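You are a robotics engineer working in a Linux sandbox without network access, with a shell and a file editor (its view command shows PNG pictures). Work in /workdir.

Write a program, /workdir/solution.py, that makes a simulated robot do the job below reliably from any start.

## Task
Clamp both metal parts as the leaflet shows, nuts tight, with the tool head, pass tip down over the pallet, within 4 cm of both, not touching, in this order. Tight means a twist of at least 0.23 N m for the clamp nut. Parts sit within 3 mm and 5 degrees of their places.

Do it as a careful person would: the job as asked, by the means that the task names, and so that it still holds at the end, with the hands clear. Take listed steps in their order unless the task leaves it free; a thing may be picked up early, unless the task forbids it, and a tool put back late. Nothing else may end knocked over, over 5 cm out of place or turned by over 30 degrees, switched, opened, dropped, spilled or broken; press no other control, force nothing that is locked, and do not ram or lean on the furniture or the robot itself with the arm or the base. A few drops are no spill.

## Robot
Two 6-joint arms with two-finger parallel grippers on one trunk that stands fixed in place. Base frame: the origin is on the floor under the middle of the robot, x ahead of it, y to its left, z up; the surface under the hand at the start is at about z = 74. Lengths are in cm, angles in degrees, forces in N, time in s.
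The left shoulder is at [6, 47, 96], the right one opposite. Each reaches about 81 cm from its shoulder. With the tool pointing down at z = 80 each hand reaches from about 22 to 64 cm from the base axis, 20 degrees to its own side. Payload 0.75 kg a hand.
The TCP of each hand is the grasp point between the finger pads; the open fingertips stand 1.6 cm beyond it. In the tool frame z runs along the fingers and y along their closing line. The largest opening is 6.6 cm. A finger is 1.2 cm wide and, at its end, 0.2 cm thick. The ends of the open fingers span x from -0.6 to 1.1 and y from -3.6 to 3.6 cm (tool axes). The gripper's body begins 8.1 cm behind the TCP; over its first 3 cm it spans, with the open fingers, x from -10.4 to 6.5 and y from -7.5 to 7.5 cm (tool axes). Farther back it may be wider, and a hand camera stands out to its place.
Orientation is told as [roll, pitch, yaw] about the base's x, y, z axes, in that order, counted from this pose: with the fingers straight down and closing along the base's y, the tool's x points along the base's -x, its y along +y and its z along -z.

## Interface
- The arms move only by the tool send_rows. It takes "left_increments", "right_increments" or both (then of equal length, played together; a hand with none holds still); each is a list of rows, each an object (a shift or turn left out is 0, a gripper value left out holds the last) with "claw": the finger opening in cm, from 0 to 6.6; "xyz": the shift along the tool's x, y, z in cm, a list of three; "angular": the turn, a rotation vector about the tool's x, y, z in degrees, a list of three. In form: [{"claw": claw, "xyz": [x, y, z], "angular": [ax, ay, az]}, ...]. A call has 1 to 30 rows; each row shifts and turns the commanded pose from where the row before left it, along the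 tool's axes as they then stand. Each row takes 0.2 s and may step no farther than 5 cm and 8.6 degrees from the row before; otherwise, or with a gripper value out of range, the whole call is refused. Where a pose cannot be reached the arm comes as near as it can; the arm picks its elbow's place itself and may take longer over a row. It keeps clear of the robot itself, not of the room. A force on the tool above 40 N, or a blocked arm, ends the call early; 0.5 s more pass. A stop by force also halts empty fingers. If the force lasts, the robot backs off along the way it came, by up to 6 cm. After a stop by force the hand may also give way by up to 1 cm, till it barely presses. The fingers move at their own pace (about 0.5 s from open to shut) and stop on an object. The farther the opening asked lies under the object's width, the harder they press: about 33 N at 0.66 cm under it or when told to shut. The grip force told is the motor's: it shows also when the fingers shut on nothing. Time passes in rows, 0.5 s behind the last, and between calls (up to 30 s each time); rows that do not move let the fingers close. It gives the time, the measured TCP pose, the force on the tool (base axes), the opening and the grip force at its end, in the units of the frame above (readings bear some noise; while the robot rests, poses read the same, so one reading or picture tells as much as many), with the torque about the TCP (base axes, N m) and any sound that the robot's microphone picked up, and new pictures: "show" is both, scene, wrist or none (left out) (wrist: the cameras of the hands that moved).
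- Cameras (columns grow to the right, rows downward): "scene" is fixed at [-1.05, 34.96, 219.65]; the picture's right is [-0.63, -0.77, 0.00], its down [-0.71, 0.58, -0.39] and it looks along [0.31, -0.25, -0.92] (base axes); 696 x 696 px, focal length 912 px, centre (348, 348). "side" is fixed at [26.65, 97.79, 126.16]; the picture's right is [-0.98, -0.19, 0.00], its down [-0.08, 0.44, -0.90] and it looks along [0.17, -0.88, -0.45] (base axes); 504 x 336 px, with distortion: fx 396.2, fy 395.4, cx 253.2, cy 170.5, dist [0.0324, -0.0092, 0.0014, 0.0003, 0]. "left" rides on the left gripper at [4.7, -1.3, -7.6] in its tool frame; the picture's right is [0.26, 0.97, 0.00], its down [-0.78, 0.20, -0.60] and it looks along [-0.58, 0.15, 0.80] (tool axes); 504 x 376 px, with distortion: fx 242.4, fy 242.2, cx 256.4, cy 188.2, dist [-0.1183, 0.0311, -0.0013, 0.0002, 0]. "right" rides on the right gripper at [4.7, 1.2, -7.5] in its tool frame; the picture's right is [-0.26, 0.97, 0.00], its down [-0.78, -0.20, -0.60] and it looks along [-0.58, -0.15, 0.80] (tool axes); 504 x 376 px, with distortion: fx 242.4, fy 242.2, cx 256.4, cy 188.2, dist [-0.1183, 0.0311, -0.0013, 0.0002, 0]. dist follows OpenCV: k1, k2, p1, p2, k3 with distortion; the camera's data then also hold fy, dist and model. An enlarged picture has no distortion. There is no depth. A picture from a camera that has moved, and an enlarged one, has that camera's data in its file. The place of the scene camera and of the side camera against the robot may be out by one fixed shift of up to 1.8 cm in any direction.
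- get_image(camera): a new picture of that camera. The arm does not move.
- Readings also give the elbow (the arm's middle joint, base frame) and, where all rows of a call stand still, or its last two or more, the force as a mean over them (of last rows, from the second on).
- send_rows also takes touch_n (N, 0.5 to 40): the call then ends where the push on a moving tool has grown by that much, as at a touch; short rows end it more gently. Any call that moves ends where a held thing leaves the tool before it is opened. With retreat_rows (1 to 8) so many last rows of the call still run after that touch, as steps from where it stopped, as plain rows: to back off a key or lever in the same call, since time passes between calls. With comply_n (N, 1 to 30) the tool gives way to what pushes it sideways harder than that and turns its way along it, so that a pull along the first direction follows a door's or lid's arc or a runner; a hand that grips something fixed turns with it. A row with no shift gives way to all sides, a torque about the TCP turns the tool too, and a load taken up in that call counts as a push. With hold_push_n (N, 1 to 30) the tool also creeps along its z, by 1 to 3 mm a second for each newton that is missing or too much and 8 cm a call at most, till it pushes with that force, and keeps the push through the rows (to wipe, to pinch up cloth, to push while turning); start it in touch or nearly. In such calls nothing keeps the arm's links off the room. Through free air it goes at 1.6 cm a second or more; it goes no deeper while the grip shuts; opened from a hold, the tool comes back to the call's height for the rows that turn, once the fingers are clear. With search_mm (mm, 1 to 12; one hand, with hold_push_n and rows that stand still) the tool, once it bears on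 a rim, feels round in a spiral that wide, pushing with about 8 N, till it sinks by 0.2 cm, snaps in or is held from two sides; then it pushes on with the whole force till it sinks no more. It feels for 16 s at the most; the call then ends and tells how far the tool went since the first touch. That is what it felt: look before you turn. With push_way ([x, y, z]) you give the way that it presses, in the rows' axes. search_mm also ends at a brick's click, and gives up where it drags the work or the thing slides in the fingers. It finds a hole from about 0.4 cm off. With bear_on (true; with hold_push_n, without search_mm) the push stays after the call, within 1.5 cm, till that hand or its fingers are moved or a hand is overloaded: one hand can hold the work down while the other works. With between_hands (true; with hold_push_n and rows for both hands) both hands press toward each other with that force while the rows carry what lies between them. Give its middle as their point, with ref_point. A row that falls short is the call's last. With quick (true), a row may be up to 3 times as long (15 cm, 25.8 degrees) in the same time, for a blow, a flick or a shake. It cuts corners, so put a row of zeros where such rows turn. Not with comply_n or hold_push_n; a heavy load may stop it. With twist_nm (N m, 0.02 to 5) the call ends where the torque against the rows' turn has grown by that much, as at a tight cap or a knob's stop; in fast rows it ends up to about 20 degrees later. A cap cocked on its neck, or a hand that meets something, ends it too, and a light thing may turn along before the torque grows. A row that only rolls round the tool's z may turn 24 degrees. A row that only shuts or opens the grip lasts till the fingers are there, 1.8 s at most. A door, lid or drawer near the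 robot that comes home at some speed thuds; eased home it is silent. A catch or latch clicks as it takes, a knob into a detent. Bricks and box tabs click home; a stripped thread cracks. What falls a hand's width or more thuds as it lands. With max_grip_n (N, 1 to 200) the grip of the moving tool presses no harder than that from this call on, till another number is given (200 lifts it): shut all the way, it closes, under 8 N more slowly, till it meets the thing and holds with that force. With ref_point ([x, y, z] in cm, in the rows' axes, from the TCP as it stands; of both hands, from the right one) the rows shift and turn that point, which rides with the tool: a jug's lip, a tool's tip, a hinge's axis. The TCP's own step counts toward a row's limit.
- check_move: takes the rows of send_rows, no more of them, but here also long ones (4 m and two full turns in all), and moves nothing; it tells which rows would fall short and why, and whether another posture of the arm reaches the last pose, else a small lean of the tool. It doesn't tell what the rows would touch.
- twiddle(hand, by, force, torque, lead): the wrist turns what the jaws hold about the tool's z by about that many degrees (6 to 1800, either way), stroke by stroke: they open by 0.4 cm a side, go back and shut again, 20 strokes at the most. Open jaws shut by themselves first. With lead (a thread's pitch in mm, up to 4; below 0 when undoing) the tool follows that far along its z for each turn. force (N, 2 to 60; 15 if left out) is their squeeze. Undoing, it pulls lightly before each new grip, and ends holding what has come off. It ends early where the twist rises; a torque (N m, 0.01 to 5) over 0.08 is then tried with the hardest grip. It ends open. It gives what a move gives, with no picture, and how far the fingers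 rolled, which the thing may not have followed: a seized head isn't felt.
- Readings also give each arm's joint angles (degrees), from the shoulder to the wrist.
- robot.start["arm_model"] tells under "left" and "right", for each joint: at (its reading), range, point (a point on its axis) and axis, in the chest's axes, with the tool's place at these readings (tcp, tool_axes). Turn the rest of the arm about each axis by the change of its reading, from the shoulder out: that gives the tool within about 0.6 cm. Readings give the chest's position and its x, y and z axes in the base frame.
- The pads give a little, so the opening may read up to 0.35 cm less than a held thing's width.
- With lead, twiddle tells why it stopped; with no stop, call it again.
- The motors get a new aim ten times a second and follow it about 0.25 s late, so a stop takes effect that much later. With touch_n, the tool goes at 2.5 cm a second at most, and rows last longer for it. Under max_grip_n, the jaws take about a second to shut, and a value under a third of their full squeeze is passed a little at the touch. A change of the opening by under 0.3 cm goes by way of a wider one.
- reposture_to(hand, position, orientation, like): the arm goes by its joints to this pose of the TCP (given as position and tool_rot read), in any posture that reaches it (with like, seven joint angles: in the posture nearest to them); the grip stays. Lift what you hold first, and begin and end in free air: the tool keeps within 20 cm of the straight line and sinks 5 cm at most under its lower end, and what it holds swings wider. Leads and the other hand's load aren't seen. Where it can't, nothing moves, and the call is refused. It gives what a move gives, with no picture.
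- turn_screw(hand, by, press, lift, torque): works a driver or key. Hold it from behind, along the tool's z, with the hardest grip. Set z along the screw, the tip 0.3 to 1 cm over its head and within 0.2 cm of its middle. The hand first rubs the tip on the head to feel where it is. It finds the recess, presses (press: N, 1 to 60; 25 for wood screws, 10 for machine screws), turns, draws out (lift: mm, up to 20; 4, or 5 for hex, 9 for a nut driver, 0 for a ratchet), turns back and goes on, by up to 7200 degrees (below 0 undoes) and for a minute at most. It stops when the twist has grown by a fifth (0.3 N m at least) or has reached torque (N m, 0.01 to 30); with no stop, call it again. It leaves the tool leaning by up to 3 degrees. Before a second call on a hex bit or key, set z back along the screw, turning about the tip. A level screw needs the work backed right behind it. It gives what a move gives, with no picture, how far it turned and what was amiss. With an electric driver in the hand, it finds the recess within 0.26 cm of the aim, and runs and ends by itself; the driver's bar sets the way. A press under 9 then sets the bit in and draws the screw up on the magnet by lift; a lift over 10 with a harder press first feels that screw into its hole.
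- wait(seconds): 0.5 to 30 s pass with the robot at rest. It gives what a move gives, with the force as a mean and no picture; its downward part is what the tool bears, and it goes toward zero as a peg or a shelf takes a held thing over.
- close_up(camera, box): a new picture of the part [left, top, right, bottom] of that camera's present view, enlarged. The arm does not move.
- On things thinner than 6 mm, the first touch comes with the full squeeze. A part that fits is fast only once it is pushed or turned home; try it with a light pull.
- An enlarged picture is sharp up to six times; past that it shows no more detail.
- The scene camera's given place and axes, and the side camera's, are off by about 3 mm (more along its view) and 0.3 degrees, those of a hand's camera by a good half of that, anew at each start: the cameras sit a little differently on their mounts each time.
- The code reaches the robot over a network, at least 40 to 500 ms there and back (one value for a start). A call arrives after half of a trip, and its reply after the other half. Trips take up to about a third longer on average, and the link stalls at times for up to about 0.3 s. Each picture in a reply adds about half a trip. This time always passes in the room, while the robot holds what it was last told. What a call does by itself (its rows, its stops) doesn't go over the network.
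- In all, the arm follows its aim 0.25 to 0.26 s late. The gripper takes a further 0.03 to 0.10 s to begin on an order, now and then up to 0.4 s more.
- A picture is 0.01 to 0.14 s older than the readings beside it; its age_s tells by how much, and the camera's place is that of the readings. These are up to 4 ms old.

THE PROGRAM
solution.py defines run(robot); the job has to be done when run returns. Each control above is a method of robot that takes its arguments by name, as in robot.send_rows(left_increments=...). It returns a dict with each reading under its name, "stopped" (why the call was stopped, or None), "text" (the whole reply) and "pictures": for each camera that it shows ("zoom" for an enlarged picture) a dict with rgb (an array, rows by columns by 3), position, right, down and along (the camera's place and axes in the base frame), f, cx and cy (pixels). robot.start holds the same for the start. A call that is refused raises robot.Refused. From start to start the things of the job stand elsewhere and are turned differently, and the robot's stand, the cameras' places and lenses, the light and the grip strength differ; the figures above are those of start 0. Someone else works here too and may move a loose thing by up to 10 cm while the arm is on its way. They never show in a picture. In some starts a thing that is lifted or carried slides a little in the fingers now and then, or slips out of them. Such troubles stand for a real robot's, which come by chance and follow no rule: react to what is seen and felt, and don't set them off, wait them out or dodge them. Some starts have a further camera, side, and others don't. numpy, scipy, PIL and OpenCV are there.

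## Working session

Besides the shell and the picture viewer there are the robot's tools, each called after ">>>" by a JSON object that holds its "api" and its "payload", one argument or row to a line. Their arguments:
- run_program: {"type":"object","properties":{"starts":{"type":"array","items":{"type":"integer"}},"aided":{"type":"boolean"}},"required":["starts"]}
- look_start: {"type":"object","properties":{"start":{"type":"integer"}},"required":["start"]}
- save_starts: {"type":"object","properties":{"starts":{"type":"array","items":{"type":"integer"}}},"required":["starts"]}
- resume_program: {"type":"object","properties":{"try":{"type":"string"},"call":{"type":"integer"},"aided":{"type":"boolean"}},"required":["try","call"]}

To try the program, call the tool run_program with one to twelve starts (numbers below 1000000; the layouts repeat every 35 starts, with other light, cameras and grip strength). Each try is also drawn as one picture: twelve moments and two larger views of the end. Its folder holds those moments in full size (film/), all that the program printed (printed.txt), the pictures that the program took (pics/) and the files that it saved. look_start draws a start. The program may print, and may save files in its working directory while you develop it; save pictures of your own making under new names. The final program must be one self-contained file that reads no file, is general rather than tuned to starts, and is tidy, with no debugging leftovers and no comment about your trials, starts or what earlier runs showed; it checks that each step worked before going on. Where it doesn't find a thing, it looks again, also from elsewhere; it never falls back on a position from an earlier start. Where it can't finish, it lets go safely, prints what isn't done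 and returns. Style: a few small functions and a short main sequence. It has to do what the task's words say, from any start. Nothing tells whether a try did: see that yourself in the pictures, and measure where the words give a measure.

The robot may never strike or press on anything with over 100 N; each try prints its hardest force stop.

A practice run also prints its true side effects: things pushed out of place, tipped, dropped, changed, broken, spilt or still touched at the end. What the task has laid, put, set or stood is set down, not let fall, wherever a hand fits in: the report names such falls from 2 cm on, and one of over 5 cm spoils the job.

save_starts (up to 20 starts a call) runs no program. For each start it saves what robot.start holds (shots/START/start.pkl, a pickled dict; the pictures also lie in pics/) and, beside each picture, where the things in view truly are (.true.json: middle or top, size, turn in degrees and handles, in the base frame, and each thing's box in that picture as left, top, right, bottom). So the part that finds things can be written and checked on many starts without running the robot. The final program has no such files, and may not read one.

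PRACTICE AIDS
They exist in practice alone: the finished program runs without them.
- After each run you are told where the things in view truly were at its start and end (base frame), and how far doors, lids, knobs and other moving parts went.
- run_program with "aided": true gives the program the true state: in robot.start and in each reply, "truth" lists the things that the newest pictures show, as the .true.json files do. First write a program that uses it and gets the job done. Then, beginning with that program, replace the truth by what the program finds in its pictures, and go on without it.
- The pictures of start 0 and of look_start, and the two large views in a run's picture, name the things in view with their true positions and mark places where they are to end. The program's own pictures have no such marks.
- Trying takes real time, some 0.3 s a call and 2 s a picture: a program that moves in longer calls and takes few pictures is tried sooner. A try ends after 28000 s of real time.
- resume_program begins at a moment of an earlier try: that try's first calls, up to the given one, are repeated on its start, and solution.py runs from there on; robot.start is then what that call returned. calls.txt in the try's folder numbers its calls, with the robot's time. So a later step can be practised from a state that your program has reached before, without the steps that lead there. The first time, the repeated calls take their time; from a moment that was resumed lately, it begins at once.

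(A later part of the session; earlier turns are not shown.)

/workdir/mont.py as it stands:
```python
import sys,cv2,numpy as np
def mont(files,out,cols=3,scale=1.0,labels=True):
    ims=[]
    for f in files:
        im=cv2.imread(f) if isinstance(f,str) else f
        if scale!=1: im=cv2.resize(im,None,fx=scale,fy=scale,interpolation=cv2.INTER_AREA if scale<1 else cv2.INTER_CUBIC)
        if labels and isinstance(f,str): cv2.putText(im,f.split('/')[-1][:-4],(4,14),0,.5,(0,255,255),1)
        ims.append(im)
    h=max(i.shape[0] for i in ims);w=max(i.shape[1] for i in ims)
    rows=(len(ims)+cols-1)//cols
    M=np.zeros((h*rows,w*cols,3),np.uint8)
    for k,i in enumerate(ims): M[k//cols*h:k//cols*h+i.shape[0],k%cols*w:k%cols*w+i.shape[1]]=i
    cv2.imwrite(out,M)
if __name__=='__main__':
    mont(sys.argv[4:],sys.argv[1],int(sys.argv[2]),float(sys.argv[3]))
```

```bash
cd /workdir; cp -r src /tmp/src_020; for s in 96 94 69 37 35 36 38 42 43 46 48 51; do echo "== $s"; grep -E "TROUBLE|TUG|DRAG|FAILED|STOP|MISSED|TIP|HOME" runs/020_start$s/log.txt | cut -c1-170; grep -E "TWIST" runs/020_start$s/log.txt | wc -l; done
```

```text
== 96
[273 418s] DRAG 67.37 [-3.60 -0.13  0.00] right 15.00 [-0.98 -0.00 -0.22]
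[291 453s] STOP right stopped in row 2 (right hand): the force on the tool passed its limit at 40 N (the readings are from after the [ 54.42 -14.07  80.83]
[296 461s] DRAG 66.53 [-3.59  0.22  0.00] left 7.50 [ 0.99 -0.05  0.11]
[375 607s] STOP right stopped in row 2 (right hand): the force on the tool passed its limit at 40 N (the readings are from after the [53.80 -6.10 78.52]
[384 624s] TROUBLE the hub blank is not where it was
[455 748s] TROUBLE does not get at heel post
[465 767s] TROUBLE does not get at heel post
[593 982s] TROUBLE does not get at long strap
[901 1526s] STOP right stopped in row 3 (right hand): the torque grew by the amount asked; the commanded pose is now the measured one [ 54.38 -13.60  82.34]
[972 1676s] TROUBLE the hand does not get at a clamp nut
[998 1722s] STOP left stopped in row 8 (left hand): the torque grew by the amount asked; the commanded pose is now the measured one [53.40  2.97 82.55]
[1005 1732s] TROUBLE the hand does not get at a clamp nut
[1025 1760s] STOP left stopped in row 7 (left hand): the torque grew by the amount asked; the commanded pose is now the measured one [53.46  2.79 82.52]
[1055 1826s] STOP left stopped in row 6 (left hand): the torque grew by the amount asked; the commanded pose is now the measured one [53.31  2.90 83.55]
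[1115 1950s] STOP left stopped in row 8 (left hand): the torque grew by the amount asked; the commanded pose is now the measured one [53.24  3.25 82.20]
[1176 2085s] STOP left stopped in row 5 (left hand): the torque grew by the amount asked; the commanded pose is now the measured one [53.33  2.93 83.13]
[1369 2464s] STOP left stopped in row 10 (left hand): the torque grew by the amount asked; the commanded pose is now the measured one [52.87 13.86 82.48]
[1385 2489s] TUG 0.81 tool head 1.38 [-3.43 -0.70  0.00] [0.00 0.00 0.00]
[1419 2542s] TIP [ 0.00 -0.16 -0.06] 0.70
[1437 2585s] TIP [ 0.03 -0.05  0.16] 0.51
[1456 2631s] TROUBLE the tool head is not where it was
[1459 2635s] HOME [ 1.08  0.30 -1.84] 16.02 inf
4
== 94
[216 345s] DRAG 65.94 [-3.50  0.83 -0.00] left 10.50 [ 0.96 -0.22  0.16]
[735 1234s] STOP left stopped in row 3 (left hand): the torque grew by the amount asked; the commanded pose is now the measured one [49.47  8.61 82.66]
[862 1506s] STOP right stopped in row 3 (right hand): the torque grew by the amount asked; the commanded pose is now the measured one [47.66 -6.37 82.26]
[877 1533s] STOP right stopped in row 2 (right hand): the torque grew by the amount asked; the commanded pose is now the measured one [47.61 -6.50 82.06]
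[993 1784s] STOP right stopped in row 3 (right hand): the torque grew by the amount asked; the commanded pose is now the measured one [ 46.33 -18.00  82.18]
[1033 1853s] TIP [0.03 0.04 0.27] 0.43
[1047 1873s] TIP [0.03 0.16 0.05] 0.91
[1063 1907s] HOME [0.77 0.13 0.21] 0.70 0.10
3
== 69
[287 405s] TROUBLE the hub blank is not where it was
[734 1080s] STOP left stopped in row 4 (left hand): the torque grew by the amount asked; the commanded pose is now the measured one [42.58  9.54 82.31]
[755 1117s] TROUBLE does not get at clamp nut
[883 1350s] STOP right stopped in row 12 (right hand): the torque grew by the amount asked; the commanded pose is now the measured on [42.57 -5.63 82.19]
[1027 1642s] STOP right stopped in row 3 (right hand): the torque grew by the amount asked; the commanded pose is now the measured one [ 42.07 -16.95  82.37]
[1065 1692s] TIP [0.04 0.04 0.13] 0.18
[1081 1712s] TIP [0.01 0.05 0.08] 0.20
[1096 1732s] HOME [ 0.62  0.19 -0.02] 0.69 0.13
3
== 37
[298 440s] TROUBLE the heel post lies badly in the hand
[326 477s] TROUBLE the heel post lies badly in the hand
[351 511s] TROUBLE the heel post lies badly in the hand
[844 1383s] STOP right stopped in row 3 (right hand): the torque grew by the amount asked; the commanded pose is now the measured one [34.48 -5.07 82.11]
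[973 1664s] STOP left stopped in row 12 (left hand): the torque grew by the amount asked; the commanded pose is now the measured one [33.99 11.74 82.21]
[1131 1982s] STOP left stopped in row 3 (left hand): the torque grew by the amount asked; the commanded pose is now the measured one [33.94 23.47 82.11]
[1171 2044s] TIP [-0.10 -0.23  0.18] 0.43
[1185 2071s] TIP [-0.20 -0.07  0.04] 0.79
[1203 2115s] HOME [-0.04  0.00  0.06] 0.54 0.11
3
== 35
[439 593s] TROUBLE the short strap is not where it was
[595 797s] STOP left stopped in row 7 (left hand): the held thing left the tool; the commanded pose is now the measured one [31.77  0.23 80.81]
[596 798s] TROUBLE the left hand is stopped
[710 1026s] STOP left stopped in row 3 (left hand): the torque grew by the amount asked; the commanded pose is now the measured one [43.79 19.26 82.20]
[843 1307s] STOP left stopped in row 3 (left hand): the torque grew by the amount asked; the commanded pose is now the measured one [43.99  3.64 82.42]
[980 1557s] STOP right stopped in row 3 (right hand): the torque grew by the amount asked; the commanded pose is now the measured one [43.65 -8.87 82.40]
[995 1582s] STOP right stopped in row 3 (right hand): the torque grew by the amount asked; the commanded pose is now the measured one [43.70 -9.20 82.41]
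[1076 1728s] TIP [-0.05  0.02  0.15] 0.42
[1090 1745s] TIP [-0.00 -0.03 -0.02] 0.38
[1105 1768s] HOME [-34.35  14.49   2.39] 150.31 14.04
3
== 36
[362 514s] TROUBLE does not get at heel post
[653 1012s] STOP left stopped in row 4 (left hand): the torque grew by the amount asked; the commanded pose is now the measured one [35.46 13.03 82.42]
[790 1266s] STOP right stopped in row 12 (right hand): the torque grew by the amount asked; the commanded pose is now the measured on [35.37 -3.06 81.88]
[920 1530s] STOP right stopped in row 4 (right hand): the torque grew by the amount asked; the commanded pose is now the measured one [ 34.97 -14.54  82.11]
[956 1578s] TIP [0.08 0.07 0.08] 0.17
[969 1594s] TIP [ 0.08  0.10 -0.13] 0.90
[984 1616s] HOME [0.43 0.00 0.13] 0.35 0.23
3
== 38
[467 748s] TROUBLE does not get at long strap
[569 894s] TROUBLE does not get at long strap
[581 916s] TROUBLE does not get at long strap
[794 1298s] STOP left stopped in row 12 (left hand): the torque grew by the amount asked; the commanded pose is now the measured one [42.39  2.23 82.15]
[936 1587s] STOP right stopped in row 3 (right hand): the torque grew by the amount asked; the commanded pose is now the measured one [ 42.46 -13.29  82.58]
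[1053 1834s] STOP right stopped in row 3 (right hand): the torque grew by the amount asked; the commanded pose is now the measured one [ 42.59 -24.64  82.29]
[1096 1914s] TIP [-0.07 -0.03  0.14] 0.20
[1110 1934s] TIP [-0.11 -0.00  0.09] 0.31
[1126 1968s] HOME [ 0.49  0.31 -0.07] 0.77 6.18
3
== 42
[703 1066s] STOP left stopped in row 3 (left hand): the torque grew by the amount asked; the commanded pose is now the measured one [43.43  7.35 82.07]
[718 1093s] STOP left stopped in row 3 (left hand): the torque grew by the amount asked; the commanded pose is now the measured one [43.39  7.46 82.14]
[879 1383s] STOP right stopped in row 3 (right hand): the torque grew by the amount asked; the commanded pose is now the measured one [42.83 -7.67 82.67]
[894 1408s] STOP right stopped in row 3 (right hand): the torque grew by the amount asked; the commanded pose is now the measured one [42.79 -7.82 82.75]
[1017 1652s] STOP right stopped in row 3 (right hand): the torque grew by the amount asked; the commanded pose is now the measured one [ 42.95 -19.54  82.48]
[1092 1789s] TIP [0.00 0.13 0.15] 0.70
[1104 1805s] TIP [-0.05  0.09  0.18] 0.65
[1119 1829s] TROUBLE the tool head is not where it was
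[1122 1834s] HOME [-33.36  19.77  -1.39] 124.62 12.26
[1131 1849s] TROUBLE does not get at tool head
3
== 43
[312 515s] TROUBLE the heel post is not where it was
[723 1249s] STOP left stopped in row 3 (left hand): the torque grew by the amount asked; the commanded pose is now the measured one [45.39 12.58 81.97]
[854 1535s] STOP right stopped in row 13 (right hand): the torque grew by the amount asked; the commanded pose is now the measured on [44.10 -3.00 82.61]
[978 1801s] STOP right stopped in row 3 (right hand): the torque grew by the amount asked; the commanded pose is now the measured one [ 43.35 -14.48  82.26]
[1019 1865s] TIP [0.06 0.18 0.20] 0.16
[1036 1891s] TIP [-0.10 -0.11 -0.15] 0.72
[1051 1918s] HOME [-0.05  0.63  0.20] 3.71 5.19
3
== 46
[313 393s] TROUBLE the heel post is not where it was
[740 1013s] STOP left stopped in row 3 (left hand): the torque grew by the amount asked; the commanded pose is now the measured one [43.44 18.42 82.16]
[895 1296s] STOP left stopped in row 3 (left hand): the torque grew by the amount asked; the commanded pose is now the measured one [43.48  2.53 82.57]
[1038 1556s] STOP right stopped in row 3 (right hand): the torque grew by the amount asked; the commanded pose is now the measured one [43.66 -8.45 82.19]
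[1083 1635s] TIP [-0.01 -0.29 -0.08] 1.01
[1100 1661s] TIP [-0.07  0.10 -0.11] 0.24
[1116 1687s] HOME [0.25 0.37 0.20] 1.69 9.02
3
== 48
[953 1097s] FAILED no short strap is to be found
0
== 51
[732 1163s] STOP left stopped in row 3 (left hand): the torque grew by the amount asked; the commanded pose is now the measured one [44.18 19.11 82.32]
[778 1232s] STOP right stopped in row 2 (right hand): the force on the tool passed its limit at 40 N (the readings are from after the [46.76  3.34 82.66]
[914 1533s] STOP left stopped in row 6 (left hand): the torque grew by the amount asked; the commanded pose is now the measured one [47.34  3.77 82.97]
[1038 1753s] TROUBLE the hand does not get at a clamp nut
[1098 1877s] STOP right stopped in row 3 (right hand): the torque grew by the amount asked; the commanded pose is now the measured one [50.19 -7.52 82.74]
[1113 1904s] STOP right stopped in row 2 (right hand): the torque grew by the amount asked; the commanded pose is now the measured one [50.16 -7.53 82.72]
[1132 1940s] TROUBLE the tool head is not where it was
[1189 2033s] TIP [ 0.01 -0.10 -0.00] 0.34
[1203 2052s] TIP [ 0.06 -0.30  0.11] 0.66
[1219 2078s] HOME [-20.98  32.03  -0.50] 37.94 1.39
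[1242 2119s] TROUBLE the tool head is not where it was
3
```

```bash
cd /workdir; grep -vE "^\[[0-9 .]+\] (MOVE|SEND)" runs/020_start48/log.txt | cut -c1-200 | grep -nE "STOCK|PLAN|FAILED|SURVEY|FOUND|FIT" | tail -40; tail -80 runs/020_start48/log.txt | cut -c1-220
```

```text
155:[236 261s] STOCK long strap[ 41.1 -21.4  75.6]/29/0.29 long strap[ 35.5 -19.2  75.1]/9/0.76 dowel pin[49.2 41.6 76.1]/1/0.76 tread insert[44.2 31.3 76.7]/0/0.69 heel post[33.6 38.5 76.1]/0/0.85 hub bl
157:[236 261s] PLAN dowel pin [54.98 36.73 76.10] 0.85 0.57 left 14.72 None
195:[279 310s] PLAN dowel pin [49.22 41.61 76.10] 0.76 1.31 left 23.02 None
234:[319 358s] PLAN tread insert [44.23 31.30 76.67] 0.69 3.98 left 29.88 None
267:[357 413s] PLAN hub blank [57.69 26.21 76.68] 0.56 3.36 left 7.69 [35.50  1.00 74.00]
282:[381 445s] PLAN hub blank [35.53  0.87 75.85] 0.56 0.23 right 7.50 None
315:[417 494s] PLAN heel post [33.57 38.48 76.06] 0.85 0.10 left 0.20 None
353:[458 541s] PLAN heel post [64.69 42.16 75.26] 0.84 3.51 left 7.52 [33.50 -2.50 74.00]
368:[485 588s] PLAN heel post [33.57 -2.67 75.26] 0.84 0.21 right 7.34 None
403:[523 634s] PLAN long strap [ 35.55 -19.18  75.14] 0.76 3.49 right 1.41 [35.20 -0.52 74.00]
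421:[548 667s] PLAN long strap [35.62  0.10 74.64] 0.76 0.33 left 7.01 None
730:[953 1097s] FAILED no short strap is to be found
[853 992s] survey [ 41.50 -17.00  74.00]  #464
[855 994s] survey [ 28.50 -17.00  74.00]  #465
[857 997s] survey [ 28.50 -33.00  74.00]  #466
[858 997s] blob [ 46.47 -21.90  74.00] 2.98 #467
[859 997s] blob [ 34.61 -21.52  74.00] 12.95 long strap [ 45.51 -33.95  75.54] 0.30 #468
[859 997s] blob [ 34.61 -21.52  74.00] 12.95 #469
[860 997s] blob [ 44.73 -34.86  74.80] 3.75 #470
[862 1002s] survey [ 41.50 -33.00  74.00]  #471
[863 1002s] blob [ 45.02 -35.03  74.80] 3.69 #472
[864 1002s] blob [ 52.24 -42.30  74.80] 3.11 #473
[866 1006s] survey [ 54.50 -33.00  74.00]  #474
[867 1006s] blob [ 60.94 -33.86  74.80] 1.47 #475
[868 1006s] blob [ 49.60 -33.74  74.80] 2.58 #476
[869 1006s] blob [ 60.05 -40.68  74.80] 0.43 #477
[870 1006s] blob [ 44.90 -35.00  74.80] 3.64 dowel pin [ 43.70 -37.66  75.48] 0.25 #478
[870 1006s] blob [ 44.90 -35.00  74.80] 3.64 #479
[872 1013s] survey [ 65.50 -33.00  74.00]  #480
[873 1013s] blob [ 60.60 -33.85  74.80] 1.54 #481
[874 1013s] blob [ 52.44 -33.32  74.80] 0.61 #482
[875 1013s] blob [ 57.32 -34.42  74.80] 1.10 #483
[876 1013s] blob [ 50.80 -33.36  74.80] 1.07 #484
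[877 1013s] blob [ 50.65 -34.95  74.80] 0.75 #485
[878 1013s] blob [ 53.86 -35.35  74.80] 0.80 #486
[879 1013s] blob [ 52.80 -35.34  74.80] 0.61 #487
[881 1023s] survey [ 65.50 -49.00  74.00]  #488
[882 1023s] blob [ 61.63 -33.04  74.80] 0.62 #489
[883 1023s] blob [ 59.75 -41.41  74.80] 0.64 #490
[884 1023s] blob [ 57.30 -50.27  74.00] 10.22 #491
[886 1027s] survey [ 54.50 -49.00  74.00]  #492
[887 1027s] blob [ 61.66 -33.15  74.80] 0.66 #493
[888 1027s] blob [ 57.49 -34.42  74.80] 0.94 #494
[889 1027s] blob [ 50.71 -32.61  74.80] 1.08 #495
[890 1027s] blob [ 43.50 -37.94  74.80] 1.31 #496
[892 1033s] survey [ 41.50 -49.00  74.00]  #497
[893 1033s] blob [ 59.06 -40.90  74.80] 0.42 #498
[894 1033s] blob [ 44.77 -35.02  74.80] 3.89 #499
[895 1033s] blob [ 50.92 -48.18  74.00] 13.52 long strap [ 44.74 -35.19  75.61] 0.54 #500
[895 1033s] blob [ 50.92 -48.18  74.00] 13.52 #501
[897 1039s] survey [ 28.50 -49.00  74.00]  #502
[898 1039s] blob [ 44.31 -36.04  74.80] 3.13 #503
[899 1039s] blob [ 45.83 -47.05  74.00] 8.93 short strap [ 44.57 -35.90  75.63] 0.26 #504
[899 1039s] blob [ 45.83 -47.05  74.00] 8.93 #505
[901 1048s] survey [28.50  1.00 74.00]  #506
[903 1050s] survey [41.50  1.00 74.00]  #507
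[905 1052s] survey [54.50  1.00 74.00]  #508
[907 1053s] survey [65.50  1.00 74.00]  #509
[909 1055s] survey [65.50 17.00 74.00]  #510
[911 1058s] survey [54.50 17.00 74.00]  #511
[912 1058s] blob [73.41 11.02 74.00] 11.38 #512
[914 1062s] survey [41.50 17.00 74.00]  #513
[916 1064s] survey [28.50 17.00 74.00]  #514
[918 1066s] survey [28.50 33.00 74.00]  #515
[920 1068s] survey [41.50 33.00 74.00]  #516
[922 1070s] survey [54.50 33.00 74.00]  #517
[924 1073s] survey [65.50 33.00 74.00]  #518
[926 1076s] survey [65.50 49.00 74.00]  #519
[928 1077s] survey [54.50 49.00 74.00]  #520
[930 1079s] survey [41.50 49.00 74.00]  #521
[932 1081s] survey [28.50 49.00 74.00]  #522
[934 1085s] survey [ 41.07 -21.38  74.00]  #523
[935 1085s] blob [ 51.63 -33.19  74.80] 0.76 #524
[936 1085s] blob [ 45.20 -34.26  74.80] 2.90 #525
[938 1089s] survey [ 33.30 -29.97  74.00]  #526
[939 1089s] blob [ 45.14 -32.48  74.80] 1.26 #527
[940 1089s] blob [ 44.30 -36.27  74.80] 2.33 #528
[941 1089s] blob [ 36.57 -28.85  74.80] 0.40 #529
[942 1089s] blob [ 36.85 -20.47  74.00] 13.91 #530
[943 1089s] blob [ 42.14 -41.98  74.80] 4.20 #531
[945 1097s] survey [ 45.55 -43.24  74.00]  #532
[946 1097s] blob [ 61.37 -33.79  74.80] 1.12 #533
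[947 1097s] blob [ 60.77 -40.50  74.80] 0.44 #534
[948 1097s] blob [ 59.18 -40.83  74.80] 0.80 #535
[949 1097s] blob [ 58.53 -34.85  74.80] 0.80 #536
[950 1097s] blob [ 54.03 -33.05  74.80] 0.59 #537
[951 1097s] blob [ 52.20 -35.73  74.80] 0.64 #538
[952 1097s] blob [ 44.94 -35.01  74.80] 3.73 #539
[953 1097s] blob [ 50.86 -48.92  74.00] 13.96 long strap [ 44.89 -35.25  75.71] 0.65 #540
[953 1097s] blob [ 50.86 -48.92  74.00] 13.96 #541
[953 1097s] FAILED no short strap is to be found
[954 1109s] cpu 227.13
```

```bash
cd /workdir; grep -E "STOCK" runs/020_start48/log.txt; grep -nE "short strap|survey \[ *(65|54).50 +-17|\[ *6[0-4]\.[0-9]+ +-1[4-9]" runs/020_start48/log.txt | cut -c1-200 | head -50; for s in 96 94 69 37 35 36 38 42 43 46 51; do echo "== $s"; grep -E "TWIST" runs/020_start$s/log.txt | cut -c1-120; done
```

```text
[236 261s] STOCK long strap[ 41.1 -21.4  75.6]/29/0.29 long strap[ 35.5 -19.2  75.1]/9/0.76 dowel pin[49.2 41.6 76.1]/1/0.76 tread insert[44.2 31.3 76.7]/0/0.69 heel post[33.6 38.5 76.1]/0/0.85 hub blank[57.7 26.2 76.7]/0/0.56 dowel pin[55.  36.7 76.1]/0/0.85 heel post[64.7 42.2 75.3]/0/0.84
25:[51 74s] blob [ 61.99 -16.33  74.00] 0.53 #23
91:[149 178s] blob [ 62.12 -16.98  74.00] 0.83 #89
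92:[150 178s] blob [ 61.86 -17.73  74.00] 7.92 #90
137:[212 237s] blob [44.79 33.85 74.80] 4.57 short strap [45.14 36.34 75.68] 0.28 #135
650:[849 988s] survey [ 65.50 -17.00  74.00]  #462
651:[851 990s] survey [ 54.50 -17.00  74.00]  #463
692:[899 1039s] blob [ 45.83 -47.05  74.00] 8.93 short strap [ 44.57 -35.90  75.63] 0.26 #504
730:[953 1097s] FAILED no short strap is to be found
== 96
[906 1536s] TWIST 0.37
[1094 1912s] TWIST 0.28
[1185 2102s] TWIST 0.36
[1380 2484s] TWIST 0.40
== 94
[743 1248s] TWIST 0.32
[886 1550s] TWIST 0.35
[1002 1800s] TWIST 0.33
== 69
[740 1090s] TWIST 0.34
[888 1359s] TWIST 0.34
[1036 1657s] TWIST 0.33
== 37
[853 1399s] TWIST 0.36
[978 1673s] TWIST 0.37
[1140 1998s] TWIST 0.38
== 35
[719 1042s] TWIST 0.33
[852 1322s] TWIST 0.32
[1015 1613s] TWIST 0.29
== 36
[659 1022s] TWIST 0.41
[795 1276s] TWIST 0.38
[925 1538s] TWIST 0.45
== 38
[809 1324s] TWIST 0.43
[945 1603s] TWIST 0.47
[1058 1842s] TWIST 0.41
== 42
[729 1112s] TWIST 0.39
[903 1424s] TWIST 0.38
[1028 1671s] TWIST 0.38
== 43
[732 1266s] TWIST 0.41
[860 1547s] TWIST 0.36
[987 1818s] TWIST 0.37
== 46
[745 1021s] TWIST 0.43
[902 1307s] TWIST 0.44
[1043 1564s] TWIST 0.36
== 51
[741 1179s] TWIST 0.39
[924 1551s] TWIST 0.36
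[1125 1926s] TWIST 0.33
```

```bash
cd /workdir; sed -n 95,294p src/j_survey.py
```

```text
    found = []
    for kind in PARTS:
        for place in pose(point) @ kind.lies(kind in bench.fallen):
            middle = apply(place, kind.middle)
            weights = silhouette(small.centred(middle, 24 * kind.radius + 14), kind.shape, place)
            _, score, _, pixel = cv2.minMaxLoc(cv2.filter2D(signs, -1, weights, borderType=cv2.BORDER_CONSTANT))
            level = bench.floor.level(small.on_level(pixel, middle[2]))
            found.append((score, kind, pose(small.on_level(pixel, middle[2] + level - point[2]) - middle) @ place))
    return sorted(found, key=lambda guess: -guess[0])


def likeness(view, signs, kind, found):
    """How sure it is that this fit shows such a thing, from its edges, its silhouette and how much of it shows.

    A board's white label has the outline of a strap on its side.
    """
    weights, light = silhouette(view, kind.shape, found.place), view.tones[..., 0]
    if isinstance(kind, Strap) and abs(found.place[2, 2]) < 0.5:
        if np.sum(weights[(weights > 0) & (light > np.median(np.r_[light[signs < 0], 4.8]) + 0.4)]) > 0.12:
            return 0.0
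    cover = np.sum(weights * signs) / max(np.sum(np.abs(weights * signs)), 0.6)
    return found.support * cover * min(1, view.sees(apply(found.place, kind.points)).mean() / 0.9) ** 2


def identify(bench, view, point):
    """The part that best explains what lies near this point of the ground, or None."""
    signs, things = unexplained(bench, view), []
    for score, kind, place in guesses(bench, view, signs, point):
        alike = sum(thing.kind is kind and abs(thing.place[2, 2] - place[2, 2]) < 0.5 for thing in things)
        if score > 0.25 and alike < (4 if kind.radius > 2.5 else 2) and len(things) < 16:
            found = fit(kind.shape, place, [view], kind.spread(place, 0.4), apply(place, kind.middle), WIDE_REACHES)
            things.append(Thing(kind, found.place, likeness=likeness(view, signs, kind, found)))
    best = max(things, key=lambda thing: thing.likeness, default=None)
    if best is None or best.likeness < LIKELY:
        return None
    ray = best.middle - view.eye
    best.place = pose(ray / ray[2] * bench.floor.settling(apply(best.place, best.kind.points))) @ best.place
    return best


def find_tool(bench, view):
    """The tool head, known by its golden cutter, or None."""
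    count, _, sizes, middles = cv2.connectedComponentsWithStats(colours(view)[2].astype(np.uint8))
    cutter = middles[1 + sizes[1:, 4].argmax()] if count > 1 else view.centre
    point = view.on_level(cutter, TABLE + 2)
    scale = view.f / length(point - view.eye)
    if count < 2 or sizes[1:, 4].max() < 0.2 * scale ** 2 or not on_grid(bench.table, point):
        return None
    starts = []
    for yaw, tilt in itertools.product(range(0, 360, 6), (90, 78)):
        turned = turn(z=yaw) @ turn(y=tilt)
        height = bench.floor.level(point + apply(turned, (0, 0, 7.5))) + 2.3 - apply(turned, (0, 0, 7))[2]
        place = pose(view.on_level(cutter, height)) @ turned @ shift(z=-1.5)
        starts += [(score, moved_in_view(view, place, pixels))
                   for score, pixels in best_shifts(TOOL.shape, place, view, round(0.9 * scale))]
    fits = [fit(TOOL.shape, place, [view], TOOL.spread(place, 0.5), apply(place, TOOL.middle), REACHES)
            for _, place in sorted(starts, key=lambda start: -start[0])[:5]]
    things = [Thing(TOOL, found.place, likeness=1.5 * found.support * view.sees(apply(found.place, TOOL.points)).mean())
              for found in fits]
    return max(things, key=lambda thing: thing.likeness, default=None)


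def blobs(bench, view):
    """Points of the ground with something on them, each with the radius that this takes up."""
    shapes = cv2.morphologyEx((unexplained(bench, view) > 0).astype(np.uint8), cv2.MORPH_OPEN, np.ones((5, 5)))
    found = []
    for contour in cv2.findContours(shapes, cv2.RETR_EXTERNAL, cv2.CHAIN_APPROX_SIMPLE)[0]:
        corners = view.on_level(contour[:, 0], TABLE + 1.5)[:, :2].astype(np.float32)
        (x, y), radius = cv2.minEnclosingCircle(corners)
        point = np.array([x, y, bench.floor.level(np.array([x, y]))])
        if cv2.contourArea(corners) > 0.3 and radius < 14 and angle(point - view.eye, -UP) < 40:
            found.append((point, radius))
    return found


def overlap(one, other):
    """Whether two things lie in each other."""
    return any(a.kind.shape.gap(apply(inverse(a.place) @ b.place, b.kind.core)).min() < 0
               for a, b in ((one, other), (other, one)))


def admit(bench, thing):
    """Put a thing on the list, unless one that was made out better lies there."""
    rivals = [other for other in bench.things
              if other.place is not None and (overlap(thing, other) or thing.kind is other.kind is TOOL)]
    if all(other.likeness < thing.likeness and not other.fitted for other in rivals):
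        bench.things = [other for other in bench.things if other not in rivals] + [thing]


def forget_gone(bench, view):
    """Strike off the things in whose place the view shows bare ground."""
    signs = unexplained(bench, view)
    for thing in bench.loose():
        if view.sees(apply(thing.place, thing.kind.points)).all():
            mask = cv2.dilate(view.outline(thing.kind.shape, thing.place), np.ones((9, 9))) > 0
            if mask.any() and signs[mask].mean() < -0.96:
                note('gone', thing.kind.name, thing.middle)
                bench.things.remove(thing)


def look_closely(bench, arm, centre, radius):
    """Make out the things round a point of the ground."""
    doubtful = [thing for thing in bench.loose() if thing.kind is not TOOL or thing.likeness < SURE]
    view = arm.look(frame(centre + UP, max(radius, 2.5) + 1.5), bench.blockers(0.1, *doubtful))
    for _ in range(3):
        thing = identify(bench, view, centre)
        note('blob', centre, radius, *((thing.kind.name, thing.middle, thing.likeness) if thing else ()), view=view, items=[(thing.kind.shape, thing.place)] if thing else [])
        if thing is None:
            return
        admit(bench, thing)
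        view.blockers.append((thing.kind.shape, thing.place, 0.1))
        if not any(length((other - centre)[:2]) < radius for other, _ in blobs(bench, view)):
            return


def go_and_view(bench, arm, point, reach, twist=None):
    """Bring the open hand's camera over a point. False if it can't get there."""
    goal = viewpoint(arm, point, reach, bench.relief(), twist)
    if goal is not None:
        take_turn(bench, arm)
        travel(arm, goal, bench.relief(), claw=OPEN)
    return goal is not None


def arm_for(bench, point):
    """The arm on a point's side, or the one that is over the middle already."""
    return max(bench.arms, key=lambda arm: point[1] * arm.sign + 8 * (arm.tool[1, 3] * arm.sign < 42))


def scan(bench, arm, point, reach=32, twist=None, hasty=False):
    """Look over the ground round a point, and closely at what lies there; in haste, not round a thing known for sure."""
    if not go_and_view(bench, arm, point, reach, twist):
        return
    past_fingers = apply(arm.tool @ arm.mount, [(-20, -24, 30), (20, -24, 30), (0, 4, 30)])
    view = arm.look(past_fingers, bench.blockers(0.1, *bench.loose()))
    learn_ground(bench, [view])
    forget_gone(bench, view)
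    tool = find_tool(bench, view)
    note('survey', point, tool.likeness if tool else '', view=view, items=[(TOOL.shape, tool.place)] if tool else [])
    if tool is not None:
        admit(bench, tool)
        view.blockers += [(TOOL.shape, tool.place, 0.1)] if tool.likeness > SURE else []
    for centre, radius in blobs(bench, view):
        if not (hasty and any(length((thing.middle - centre)[:2]) + radius < thing.kind.radius + 1
                              for thing in bench.loose() if thing.likeness > SURE)):
            look_closely(bench, arm, centre, radius)


def scan_about(bench, point, twist=None):
    scan(bench, arm_for(bench, point), np.array([*point[:2], TABLE]), 28, twist)


def scan_deck(bench, kind, x):
    """Look over a stretch of the pallet's deck for a thing of this kind. Only its edges tell it from the metal."""
    point = apply(bench.pallet, (x, 0, DECK))
    arm = arm_for(bench, point)
    if not go_and_view(bench, arm, point, 24) or not sight_pallet(bench, arm):
        return
    view, relief = arm.look(frame(point, 8.5), bench.blockers(0.1)), bench.relief()
    points = apply(bench.pallet, np.mgrid[x - 6:x + 6:0.25, -6.5:6.5:0.25, :1].reshape(3, -1).T + DECK * UP)
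    moves = pose(points[np.abs(relief.over(points, relief.sure)) < 0.3] - point)
    starts = sorted((best_move(kind.shape, place, view.unblocked(), moves)
                     for place in pose(point) @ kind.lies(kind in bench.fallen)), key=lambda start: -start[0])
    fits = [fit(kind.shape, place, [view], kind.spread(place, 0.3), apply(place, kind.middle)) for _, place in starts[:8]]
    thing = max((Thing(kind, found.place, found.support * view.sees(apply(found.place, kind.points)).mean())
                 for found in fits), key=lambda thing: thing.likeness)
    note('deck', kind.name, thing.likeness, thing.middle, view=view, items=[(kind.shape, thing.place)])
    if thing.likeness > 0.45:
        admit(bench, thing)


def learn_bench(bench):
    """Find the pallet, learn the hands on it, and find the boards and the leaflet."""
    first, views = locate_pallet(bench), []
    for arm in sorted(bench.arms, key=lambda arm: arm is not first):
        learn_hand(bench, arm)
        if arm is first:
            bench.move_pallet(arm.misreading.drop_base_offset() @ bench.pallet)
        for x, y in ((52, 4), (53, 22), (51, 42), (36, 44), (36, 26)):
            goal = viewpoint(arm, (x, y * arm.sign, TABLE), 38, bench.relief())
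            if goal is not None:
                travel(arm, goal, bench.relief())
                views.append(arm.look(None, bench.blockers(0.1)))
                note('overview', x, y, view=views[-1])
    learn_ground(bench, views)
    bench.fixtures += find_boards(views) + find_leaflet(views)
    bench.floor = Relief(bench.fixtures)


def survey(bench, offset=0.0, twist=None, hasty=False):
    """Look over all the ground in reach for loose things."""
    for arm in sorted(bench.arms, key=lambda arm: arm.tool[1, 3] * arm.sign):
        for row, y in enumerate((6, 22, 38, 54)):
            for x in (31, 44, 57, 68)[::(-1) ** row]:
                point = np.array([x + offset / 2, (y + offset) * arm.sign, TABLE])
                if x < 60 or bench.floor.over(point, bench.floor.height) > -3:
                    scan(bench, arm, point, 32, twist and twist * arm.sign, hasty)
    for thing in sorted(bench.loose(), key=lambda thing: thing.middle[1] * -arm.sign):
        if thing.likeness < 0.42 and thing in bench.things:
            scan_about(bench, thing.middle)
```

```bash
cd /workdir; head -60 runs/020_start48/log.txt | cut -c1-200; ls runs/020_start48/dbg | head -3; python3 mont.py /tmp/m.png 4 0.75 $(for n in 003 004 009 012 022 023 024 089 090 462 463 474; do echo runs/020_start48/dbg/$n.jpg; done)
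```

```text
[6 8s] pallet left 0.84 649 [ 0.35 -0.32  0.11] [-1.75  2.13 -0.22] #1
[8 12s] pallet left 0.84 663 [ 0.08 -0.35  0.11] [-0.17  0.38 -0.12] #2
[10 17s] pallet left 0.90 283 [ 0.11  0.10 -0.11] [0.28 0.15 0.03] #3
[12 21s] pallet left 0.84 586 [0.29 0.18 0.06] [-0.11 -0.12  0.03] #4
[14 23s] pallet left 0.85 305 [-0.15 -0.18 -0.08] [ 0.01  0.20 -0.05] #5
[16 24s] overview 52 4 #6
[18 26s] overview 53 22 #7
[20 29s] overview 51 42 #8
[22 30s] overview 36 44 #9
[24 33s] overview 36 26 #10
[28 40s] pallet right 0.78 660 [ 0.39 -0.39  0.09] [-1.09 -1.15  1.57] #11
[30 44s] pallet right 0.81 677 [-0.16 -0.12 -0.02] [-0.16  0.42  0.13] #12
[32 49s] pallet right 0.79 305 [ 0.02 -0.02 -0.12] [-0.36  0.37 -0.18] #13
[34 53s] pallet right 0.80 554 [ 0.05  0.14 -0.02] [-0.04 -0.32 -0.06] #14
[36 57s] pallet right 0.83 335 [-0.05 -0.12  0.05] [0.30 0.33 0.12] #15
[38 60s] overview 52 4 #16
[40 62s] overview 53 22 #17
[42 64s] overview 51 42 #18
[44 66s] overview 36 44 #19
[46 68s] overview 36 26 #20
[46 68s] boards [ 46.47  32.76 -96.52   0.63] [ 49.59 -32.28 -90.68   0.59] [0.63 0.38 0.55 0.59]
[46 68s] leaflet 0.27 [ 74.50 -42.50  74.40] [ 64.89 -43.02  74.00] -0.02 0.44
[48 72s] survey [31.00 -6.00 74.00]  #21
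[50 74s] survey [44.00 -6.00 74.00]  #22
[51 74s] blob [ 61.99 -16.33  74.00] 0.53 #23
[52 74s] blob [ 47.77 -14.47  74.00] 0.50 #24
[53 74s] blob [ 50.00 -20.69  74.00] 2.25 #25
[55 78s] survey [57.00 -6.00 74.00]  #26
[56 78s] blob [42.49 -0.29 74.00] 1.60 #27
[58 83s] survey [68.00 -6.00 74.00]  #28
[60 86s] survey [ 57.00 -22.00  74.00]  #29
[62 88s] survey [ 44.00 -22.00  74.00]  #30
[64 90s] survey [ 31.00 -22.00  74.00]  #31
[66 92s] survey [ 31.00 -38.00  74.00]  #32
[67 92s] blob [ 42.47 -22.04  74.00] 5.04 long strap [ 41.07 -21.38  75.58] 0.29 #33
[67 92s] blob [ 42.47 -22.04  74.00] 5.04 #34
[68 92s] blob [ 37.09 -22.42  74.80] 0.48 #35
[69 92s] blob [ 29.47 -23.99  74.00] 1.92 #36
[71 97s] survey [ 44.00 -38.00  74.00]  #37
[72 97s] blob [ 57.00 -19.60  74.00] 5.38 #38
[73 97s] blob [ 39.88 -22.33  74.80] 3.83 #39
[74 97s] blob [ 33.87 -24.71  74.00] 1.45 #40
[76 101s] survey [ 57.00 -38.00  74.00]  #41
[77 101s] blob [ 53.96 -20.92  74.00] 4.14 #42
[79 104s] survey [ 57.00 -54.00  74.00]  #43
[81 106s] survey [ 44.00 -54.00  74.00]  #44
[83 108s] survey [ 31.00 -54.00  74.00]  #45
[85 113s] survey [31.00  6.00 74.00]  #46
[86 113s] blob [ 34.80 -15.81  74.00] 1.18 long strap [ 35.55 -19.18  75.14] 0.76 #47
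[88 116s] survey [44.00  6.00 74.00]  #48
[89 116s] blob [55.50 12.55 74.00] 1.25 #49
[90 116s] blob [47.08 13.06 74.00] 3.28 #50
[92 118s] survey [57.00  6.00 74.00]  #51
[93 118s] blob [54.43 12.56 74.00] 2.45 #52
[95 123s] survey [68.00  6.00 74.00]  #53
[97 125s] survey [68.00 22.00 74.00]  #54
[98 125s] blob [59.86 25.74 74.80] 3.81 #55
[100 128s] survey [57.00 22.00 74.00]  #56
[101 128s] blob [57.94 26.32 74.80] 4.67 hub blank [57.65 26.45 76.67] 0.50 #57
[103 131s] survey [44.00 22.00 74.00]  #58
001.jpg
001.pkl
002.jpg
```

View /tmp/m.png

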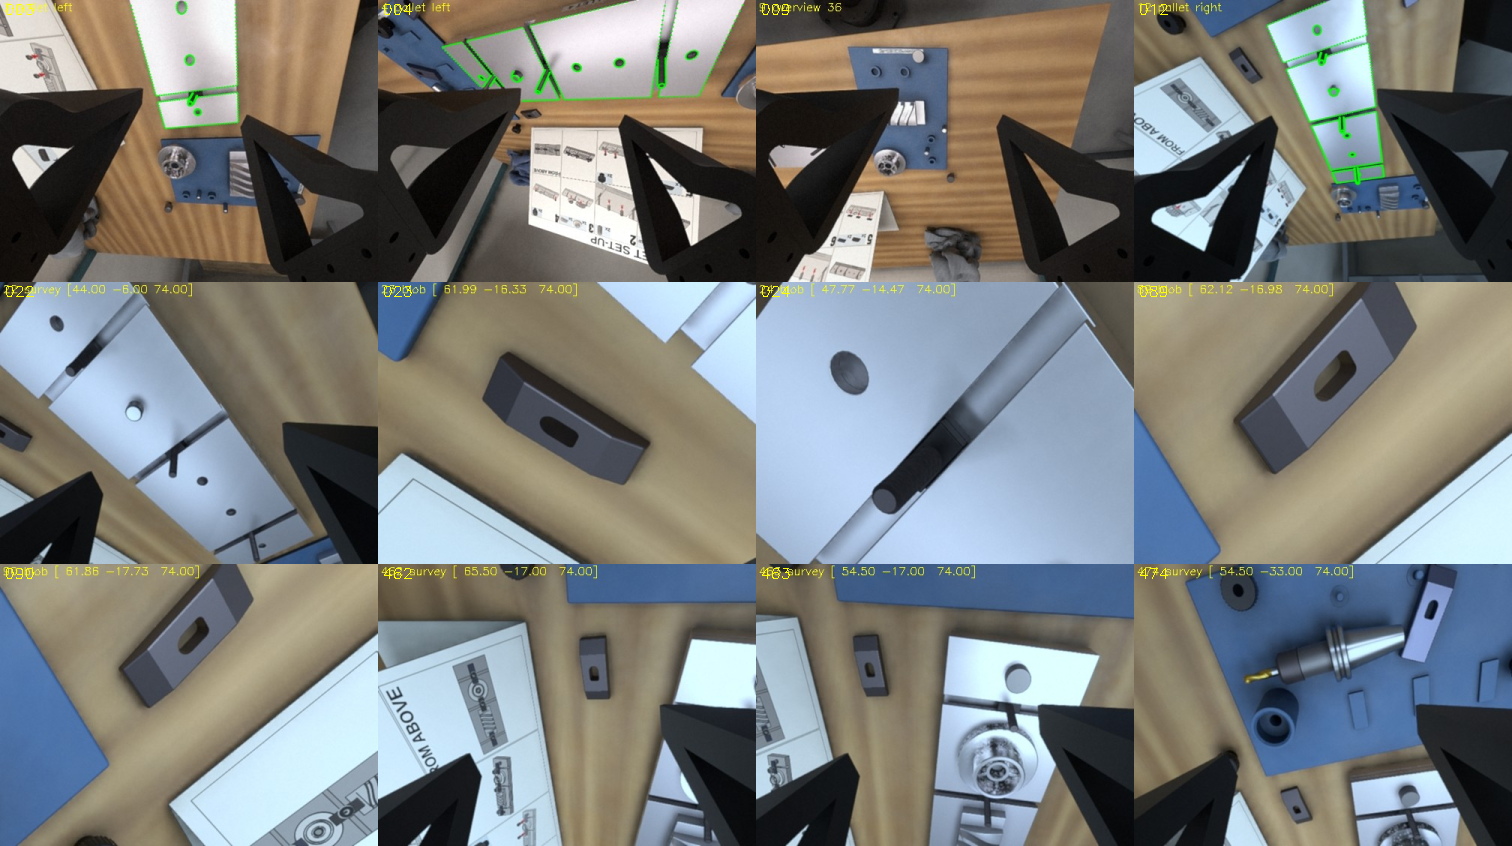

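```bash
cd /workdir; grep -n "def colours" -B3 -A60 src/*.py | cut -d- -f3- | head -140; sed -n 1,94p src/j_survey.py; grep -n "tones\|colours(" src/*.py | cut -c1-170
```

```text
SURE, LIKELY = 0.58, 0.25


src/j_survey.py:9:def colours(view):
    """Masks of the table's wood, of the boards' blue and of the cutter's gold."""
    tones = cv2.GaussianBlur(view.tones, (0, 0), 0.8)
    light, hue = tones[..., 0], tones[..., 1:]
    casts = [(hue - plain)[np.abs(hue[..., 0] - plain[0]) < 0.16] for plain in (WOOD, BLUE)]
    warm, green = np.moveaxis(hue - np.median(np.vstack([*casts, np.zeros((2000, 2))]), 0), -1, 0)
    wood = (np.abs(warm - 0.58) < 0.3) & (np.abs(green - 0.2 * warm + 0.07) < 0.06)
    blue = (warm < -0.2) & (np.abs(green + 0.01) < 0.04)
    light = light - np.median(np.r_[light[wood | blue], 4.8])
    return wood & (light > -0.95), blue & (light > -0.95), (warm > 0.93) & (green > 0.15) & (light > -0.6)


def chart_ground(views):
    """For each point of GRID: how many views show it as wood, as blue, and at all."""
    counts = np.zeros((3, *GRID.shape[:2]))
    for view in views:
        masks = np.dstack([*colours(view)[:2], np.ones(view.rgb.shape[:2])]).astype(np.float32)
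        kinds, seen = view.chart(masks, GRID)
        counts += np.moveaxis(kinds, -1, 0) * (seen & (angle(GRID - view.eye, -UP) < 55))
    return counts


def learn_ground(bench, views):
    """Note where the ground is bare, and how far the table reaches."""
    wood, blue, _ = chart_ground(views)
    bench.bare |= wood + blue > 0.5
    cells = cv2.findNonZero(cv2.erode((wood > 0.5).astype(np.uint8), np.ones((3, 3))) | bench.table)
    if cells is not None:
        cv2.fillConvexPoly(bench.table, cv2.convexHull(cells), 1)


def fit_in_turn(shape, place, views):
    """Fit a fixture on the table to each of the views that show most of it, and take the mean."""
    views = sorted(views, key=lambda view: -len(view.edges(shape, place)[0]))[:4]
    fits = [fit(shape, place, [view], [0.8, 0.8, 0.3, 0.5, 0.5, 2]) for view in views]
    weights = [found.support * found.count + 0.01 for found in fits]
    x, y, _, yaw = np.average([[*spot(found.place), turn_of(found.place @ inverse(place))[2]] for found in fits], 0, weights)
    support = sum(weights) / max(sum(found.count for found in fits), 1)
    return Fit(shift(x, y, TABLE) @ turn(z=heading(axis(place, 0)) + yaw), support, 0)


def find_boards(views):
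    wood, blue, seen = chart_ground(views)
    signs = (blue - wood) / np.maximum(seen, 1) * (GRID[..., 0] < 72)
    fits = []
    for _ in BOARDS:
        slab = find_slabs(signs, GRID, (20, 30), range(0, 180, 3))[0][1]
        signs[(np.abs(apply(inverse(slab), GRID)[..., :2]) < (10, 15)).all(-1)] = -1
        slab = fit_in_turn(BOARDS[0], shift(z=-BOARD / 2) @ slab, views).place
        fits.append([max((fit_in_turn(shape, slab @ turn(z=yaw), views) for yaw in (0, 180)),
                         key=lambda found: found.support) for shape in BOARDS])
    pair = max([fits[0][0], fits[1][1]], [fits[1][0], fits[0][1]], key=lambda pair: pair[0].support + pair[1].support)
    note('boards', *(np.r_[spot(f.place)[:2], heading(axis(f.place, 0)), f.support] for f in pair), np.array([[f.support for f in r] for r in fits]).ravel())
    return [(part, found.place) for shape, found in zip(BOARDS, pair) if found.support > 0.25 for part in (PLATE, shape)]


def find_leaflet(views):
    wood, blue, seen = chart_ground(views)
    signs = np.where(wood + blue > 0.5, -1, np.minimum(seen, 1)) * (GRID[..., 0] > 50) * (np.abs(GRID[..., 1]) < 45)
    score, slab = find_slabs(signs * (1 - (GRID[..., 0] - 50) / 80), GRID, (19.3, 42), range(-15, 16, 2))[0]
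    found = fit_in_turn(LEAFLET, slab @ shift(-9.65, 0, -BOARD / 2), views)


# ---------------------------------------------------------------- finding the boards, the leaflet and the things

WOOD, BLUE = np.array([0.55, 0.04]), np.array([-0.38, -0.015])
SURE, LIKELY = 0.58, 0.25


def colours(view):
    """Masks of the table's wood, of the boards' blue and of the cutter's gold."""
    tones = cv2.GaussianBlur(view.tones, (0, 0), 0.8)
    light, hue = tones[..., 0], tones[..., 1:]
    casts = [(hue - plain)[np.abs(hue[..., 0] - plain[0]) < 0.16] for plain in (WOOD, BLUE)]
    warm, green = np.moveaxis(hue - np.median(np.vstack([*casts, np.zeros((2000, 2))]), 0), -1, 0)
    wood = (np.abs(warm - 0.58) < 0.3) & (np.abs(green - 0.2 * warm + 0.07) < 0.06)
    blue = (warm < -0.2) & (np.abs(green + 0.01) < 0.04)
    light = light - np.median(np.r_[light[wood | blue], 4.8])
    return wood & (light > -0.95), blue & (light > -0.95), (warm > 0.93) & (green > 0.15) & (light > -0.6)


def chart_ground(views):
    """For each point of GRID: how many views show it as wood, as blue, and at all."""
    counts = np.zeros((3, *GRID.shape[:2]))
    for view in views:
        masks = np.dstack([*colours(view)[:2], np.ones(view.rgb.shape[:2])]).astype(np.float32)
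        kinds, seen = view.chart(masks, GRID)
        counts += np.moveaxis(kinds, -1, 0) * (seen & (angle(GRID - view.eye, -UP) < 55))
    return counts


def learn_ground(bench, views):
    """Note where the ground is bare, and how far the table reaches."""
    wood, blue, _ = chart_ground(views)
    bench.bare |= wood + blue > 0.5
    cells = cv2.findNonZero(cv2.erode((wood > 0.5).astype(np.uint8), np.ones((3, 3))) | bench.table)
    if cells is not None:
        cv2.fillConvexPoly(bench.table, cv2.convexHull(cells), 1)


def fit_in_turn(shape, place, views):
    """Fit a fixture on the table to each of the views that show most of it, and take the mean."""
    views = sorted(views, key=lambda view: -len(view.edges(shape, place)[0]))[:4]
    fits = [fit(shape, place, [view], [0.8, 0.8, 0.3, 0.5, 0.5, 2]) for view in views]
    weights = [found.support * found.count + 0.01 for found in fits]
    x, y, _, yaw = np.average([[*spot(found.place), turn_of(found.place @ inverse(place))[2]] for found in fits], 0, weights)
    support = sum(weights) / max(sum(found.count for found in fits), 1)
    return Fit(shift(x, y, TABLE) @ turn(z=heading(axis(place, 0)) + yaw), support, 0)


def find_boards(views):
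    wood, blue, seen = chart_ground(views)
    signs = (blue - wood) / np.maximum(seen, 1) * (GRID[..., 0] < 72)
    fits = []
    for _ in BOARDS:
        slab = find_slabs(signs, GRID, (20, 30), range(0, 180, 3))[0][1]
        signs[(np.abs(apply(inverse(slab), GRID)[..., :2]) < (10, 15)).all(-1)] = -1
        slab = fit_in_turn(BOARDS[0], shift(z=-BOARD / 2) @ slab, views).place
        fits.append([max((fit_in_turn(shape, slab @ turn(z=yaw), views) for yaw in (0, 180)),
                         key=lambda found: found.support) for shape in BOARDS])
    pair = max([fits[0][0], fits[1][1]], [fits[1][0], fits[0][1]], key=lambda pair: pair[0].support + pair[1].support)
    note('boards', *(np.r_[spot(f.place)[:2], heading(axis(f.place, 0)), f.support] for f in pair), np.array([[f.support for f in r] for r in fits]).ravel())
    return [(part, found.place) for shape, found in zip(BOARDS, pair) if found.support > 0.25 for part in (PLATE, shape)]


def find_leaflet(views):
    wood, blue, seen = chart_ground(views)
    signs = np.where(wood + blue > 0.5, -1, np.minimum(seen, 1)) * (GRID[..., 0] > 50) * (np.abs(GRID[..., 1]) < 45)
    score, slab = find_slabs(signs * (1 - (GRID[..., 0] - 50) / 80), GRID, (19.3, 42), range(-15, 16, 2))[0]
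    found = fit_in_turn(LEAFLET, slab @ shift(-9.65, 0, -BOARD / 2), views)
    note('leaflet', score, spot(slab), spot(found.place), heading(axis(found.place, 0)), found.support)
    return [(LEAFLET, found.place)] if score > 0.1 else []


def unexplained(bench, view):
    """1 where something lies on the ground, -1 on the ground, and 0 off the table or behind what is known."""
    wood, blue, _ = colours(view)
    pixels = np.stack(np.meshgrid(*map(np.arange, view.size)), -1)
    on_table = on_grid(bench.table, view.on_level(pixels, TABLE))
    return np.where(wood | blue, -1, on_table.astype(np.float32)) * view.open_pixels(2)


def silhouette(view, shape, place):
    """Weights for a picture of signs: plus on the shape's top, minus round it. Its sides mirror the ground."""
    mask = view.outline(shape, place)
    whole, top = np.minimum(mask, 1), mask == 2
    size = 2 * round(0.35 * view.f / length(spot(place) - view.eye)) + 1
    rim = cv2.dilate(whole, cv2.getStructuringElement(cv2.MORPH_ELLIPSE, (size, size))) - whole
    return (0.5 * top / max(top.sum(), 1) - 0.5 * rim / max(rim.sum(), 1)).astype(np.float32)


def guesses(bench, view, signs, point):
    """For each way that a part can rest: where its silhouette lies best in the picture. Best first."""
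    small = view.scaled(9 * length(point - view.eye) / view.f)
    signs = cv2.resize(signs, tuple(small.size), interpolation=cv2.INTER_AREA)
src/d_view.py:15:        self.tones = cv2.GaussianBlur(cv2.merge([(red + green + blue) / 3, red - blue, green - (red + blue) / 2]),
src/d_view.py:108:        left, middle, right = (self.sample(self.tones, line + k * side) for k in (-1, 0, 1))
src/d_view.py:184:    smooth = cv2.GaussianBlur(view.tones, (0, 0), 0.7 * stride)
src/j_survey.py:9:def colours(view):
src/j_survey.py:11:    tones = cv2.GaussianBlur(view.tones, (0, 0), 0.8)
src/j_survey.py:12:    light, hue = tones[..., 0], tones[..., 1:]
src/j_survey.py:25:        masks = np.dstack([*colours(view)[:2], np.ones(view.rgb.shape[:2])]).astype(np.float32)
src/j_survey.py:76:    wood, blue, _ = colours(view)
src/j_survey.py:111:    weights, light = silhouette(view, kind.shape, found.place), view.tones[..., 0]
src/j_survey.py:137:    count, _, sizes, middles = cv2.connectedComponentsWithStats(colours(view)[2].astype(np.uint8))
src/k_handle.py:22:    tones = view.sample(view.tones, view.project(points))[:, seen]
src/k_handle.py:23:    steps = tones[4:] - tones[:-4]
```

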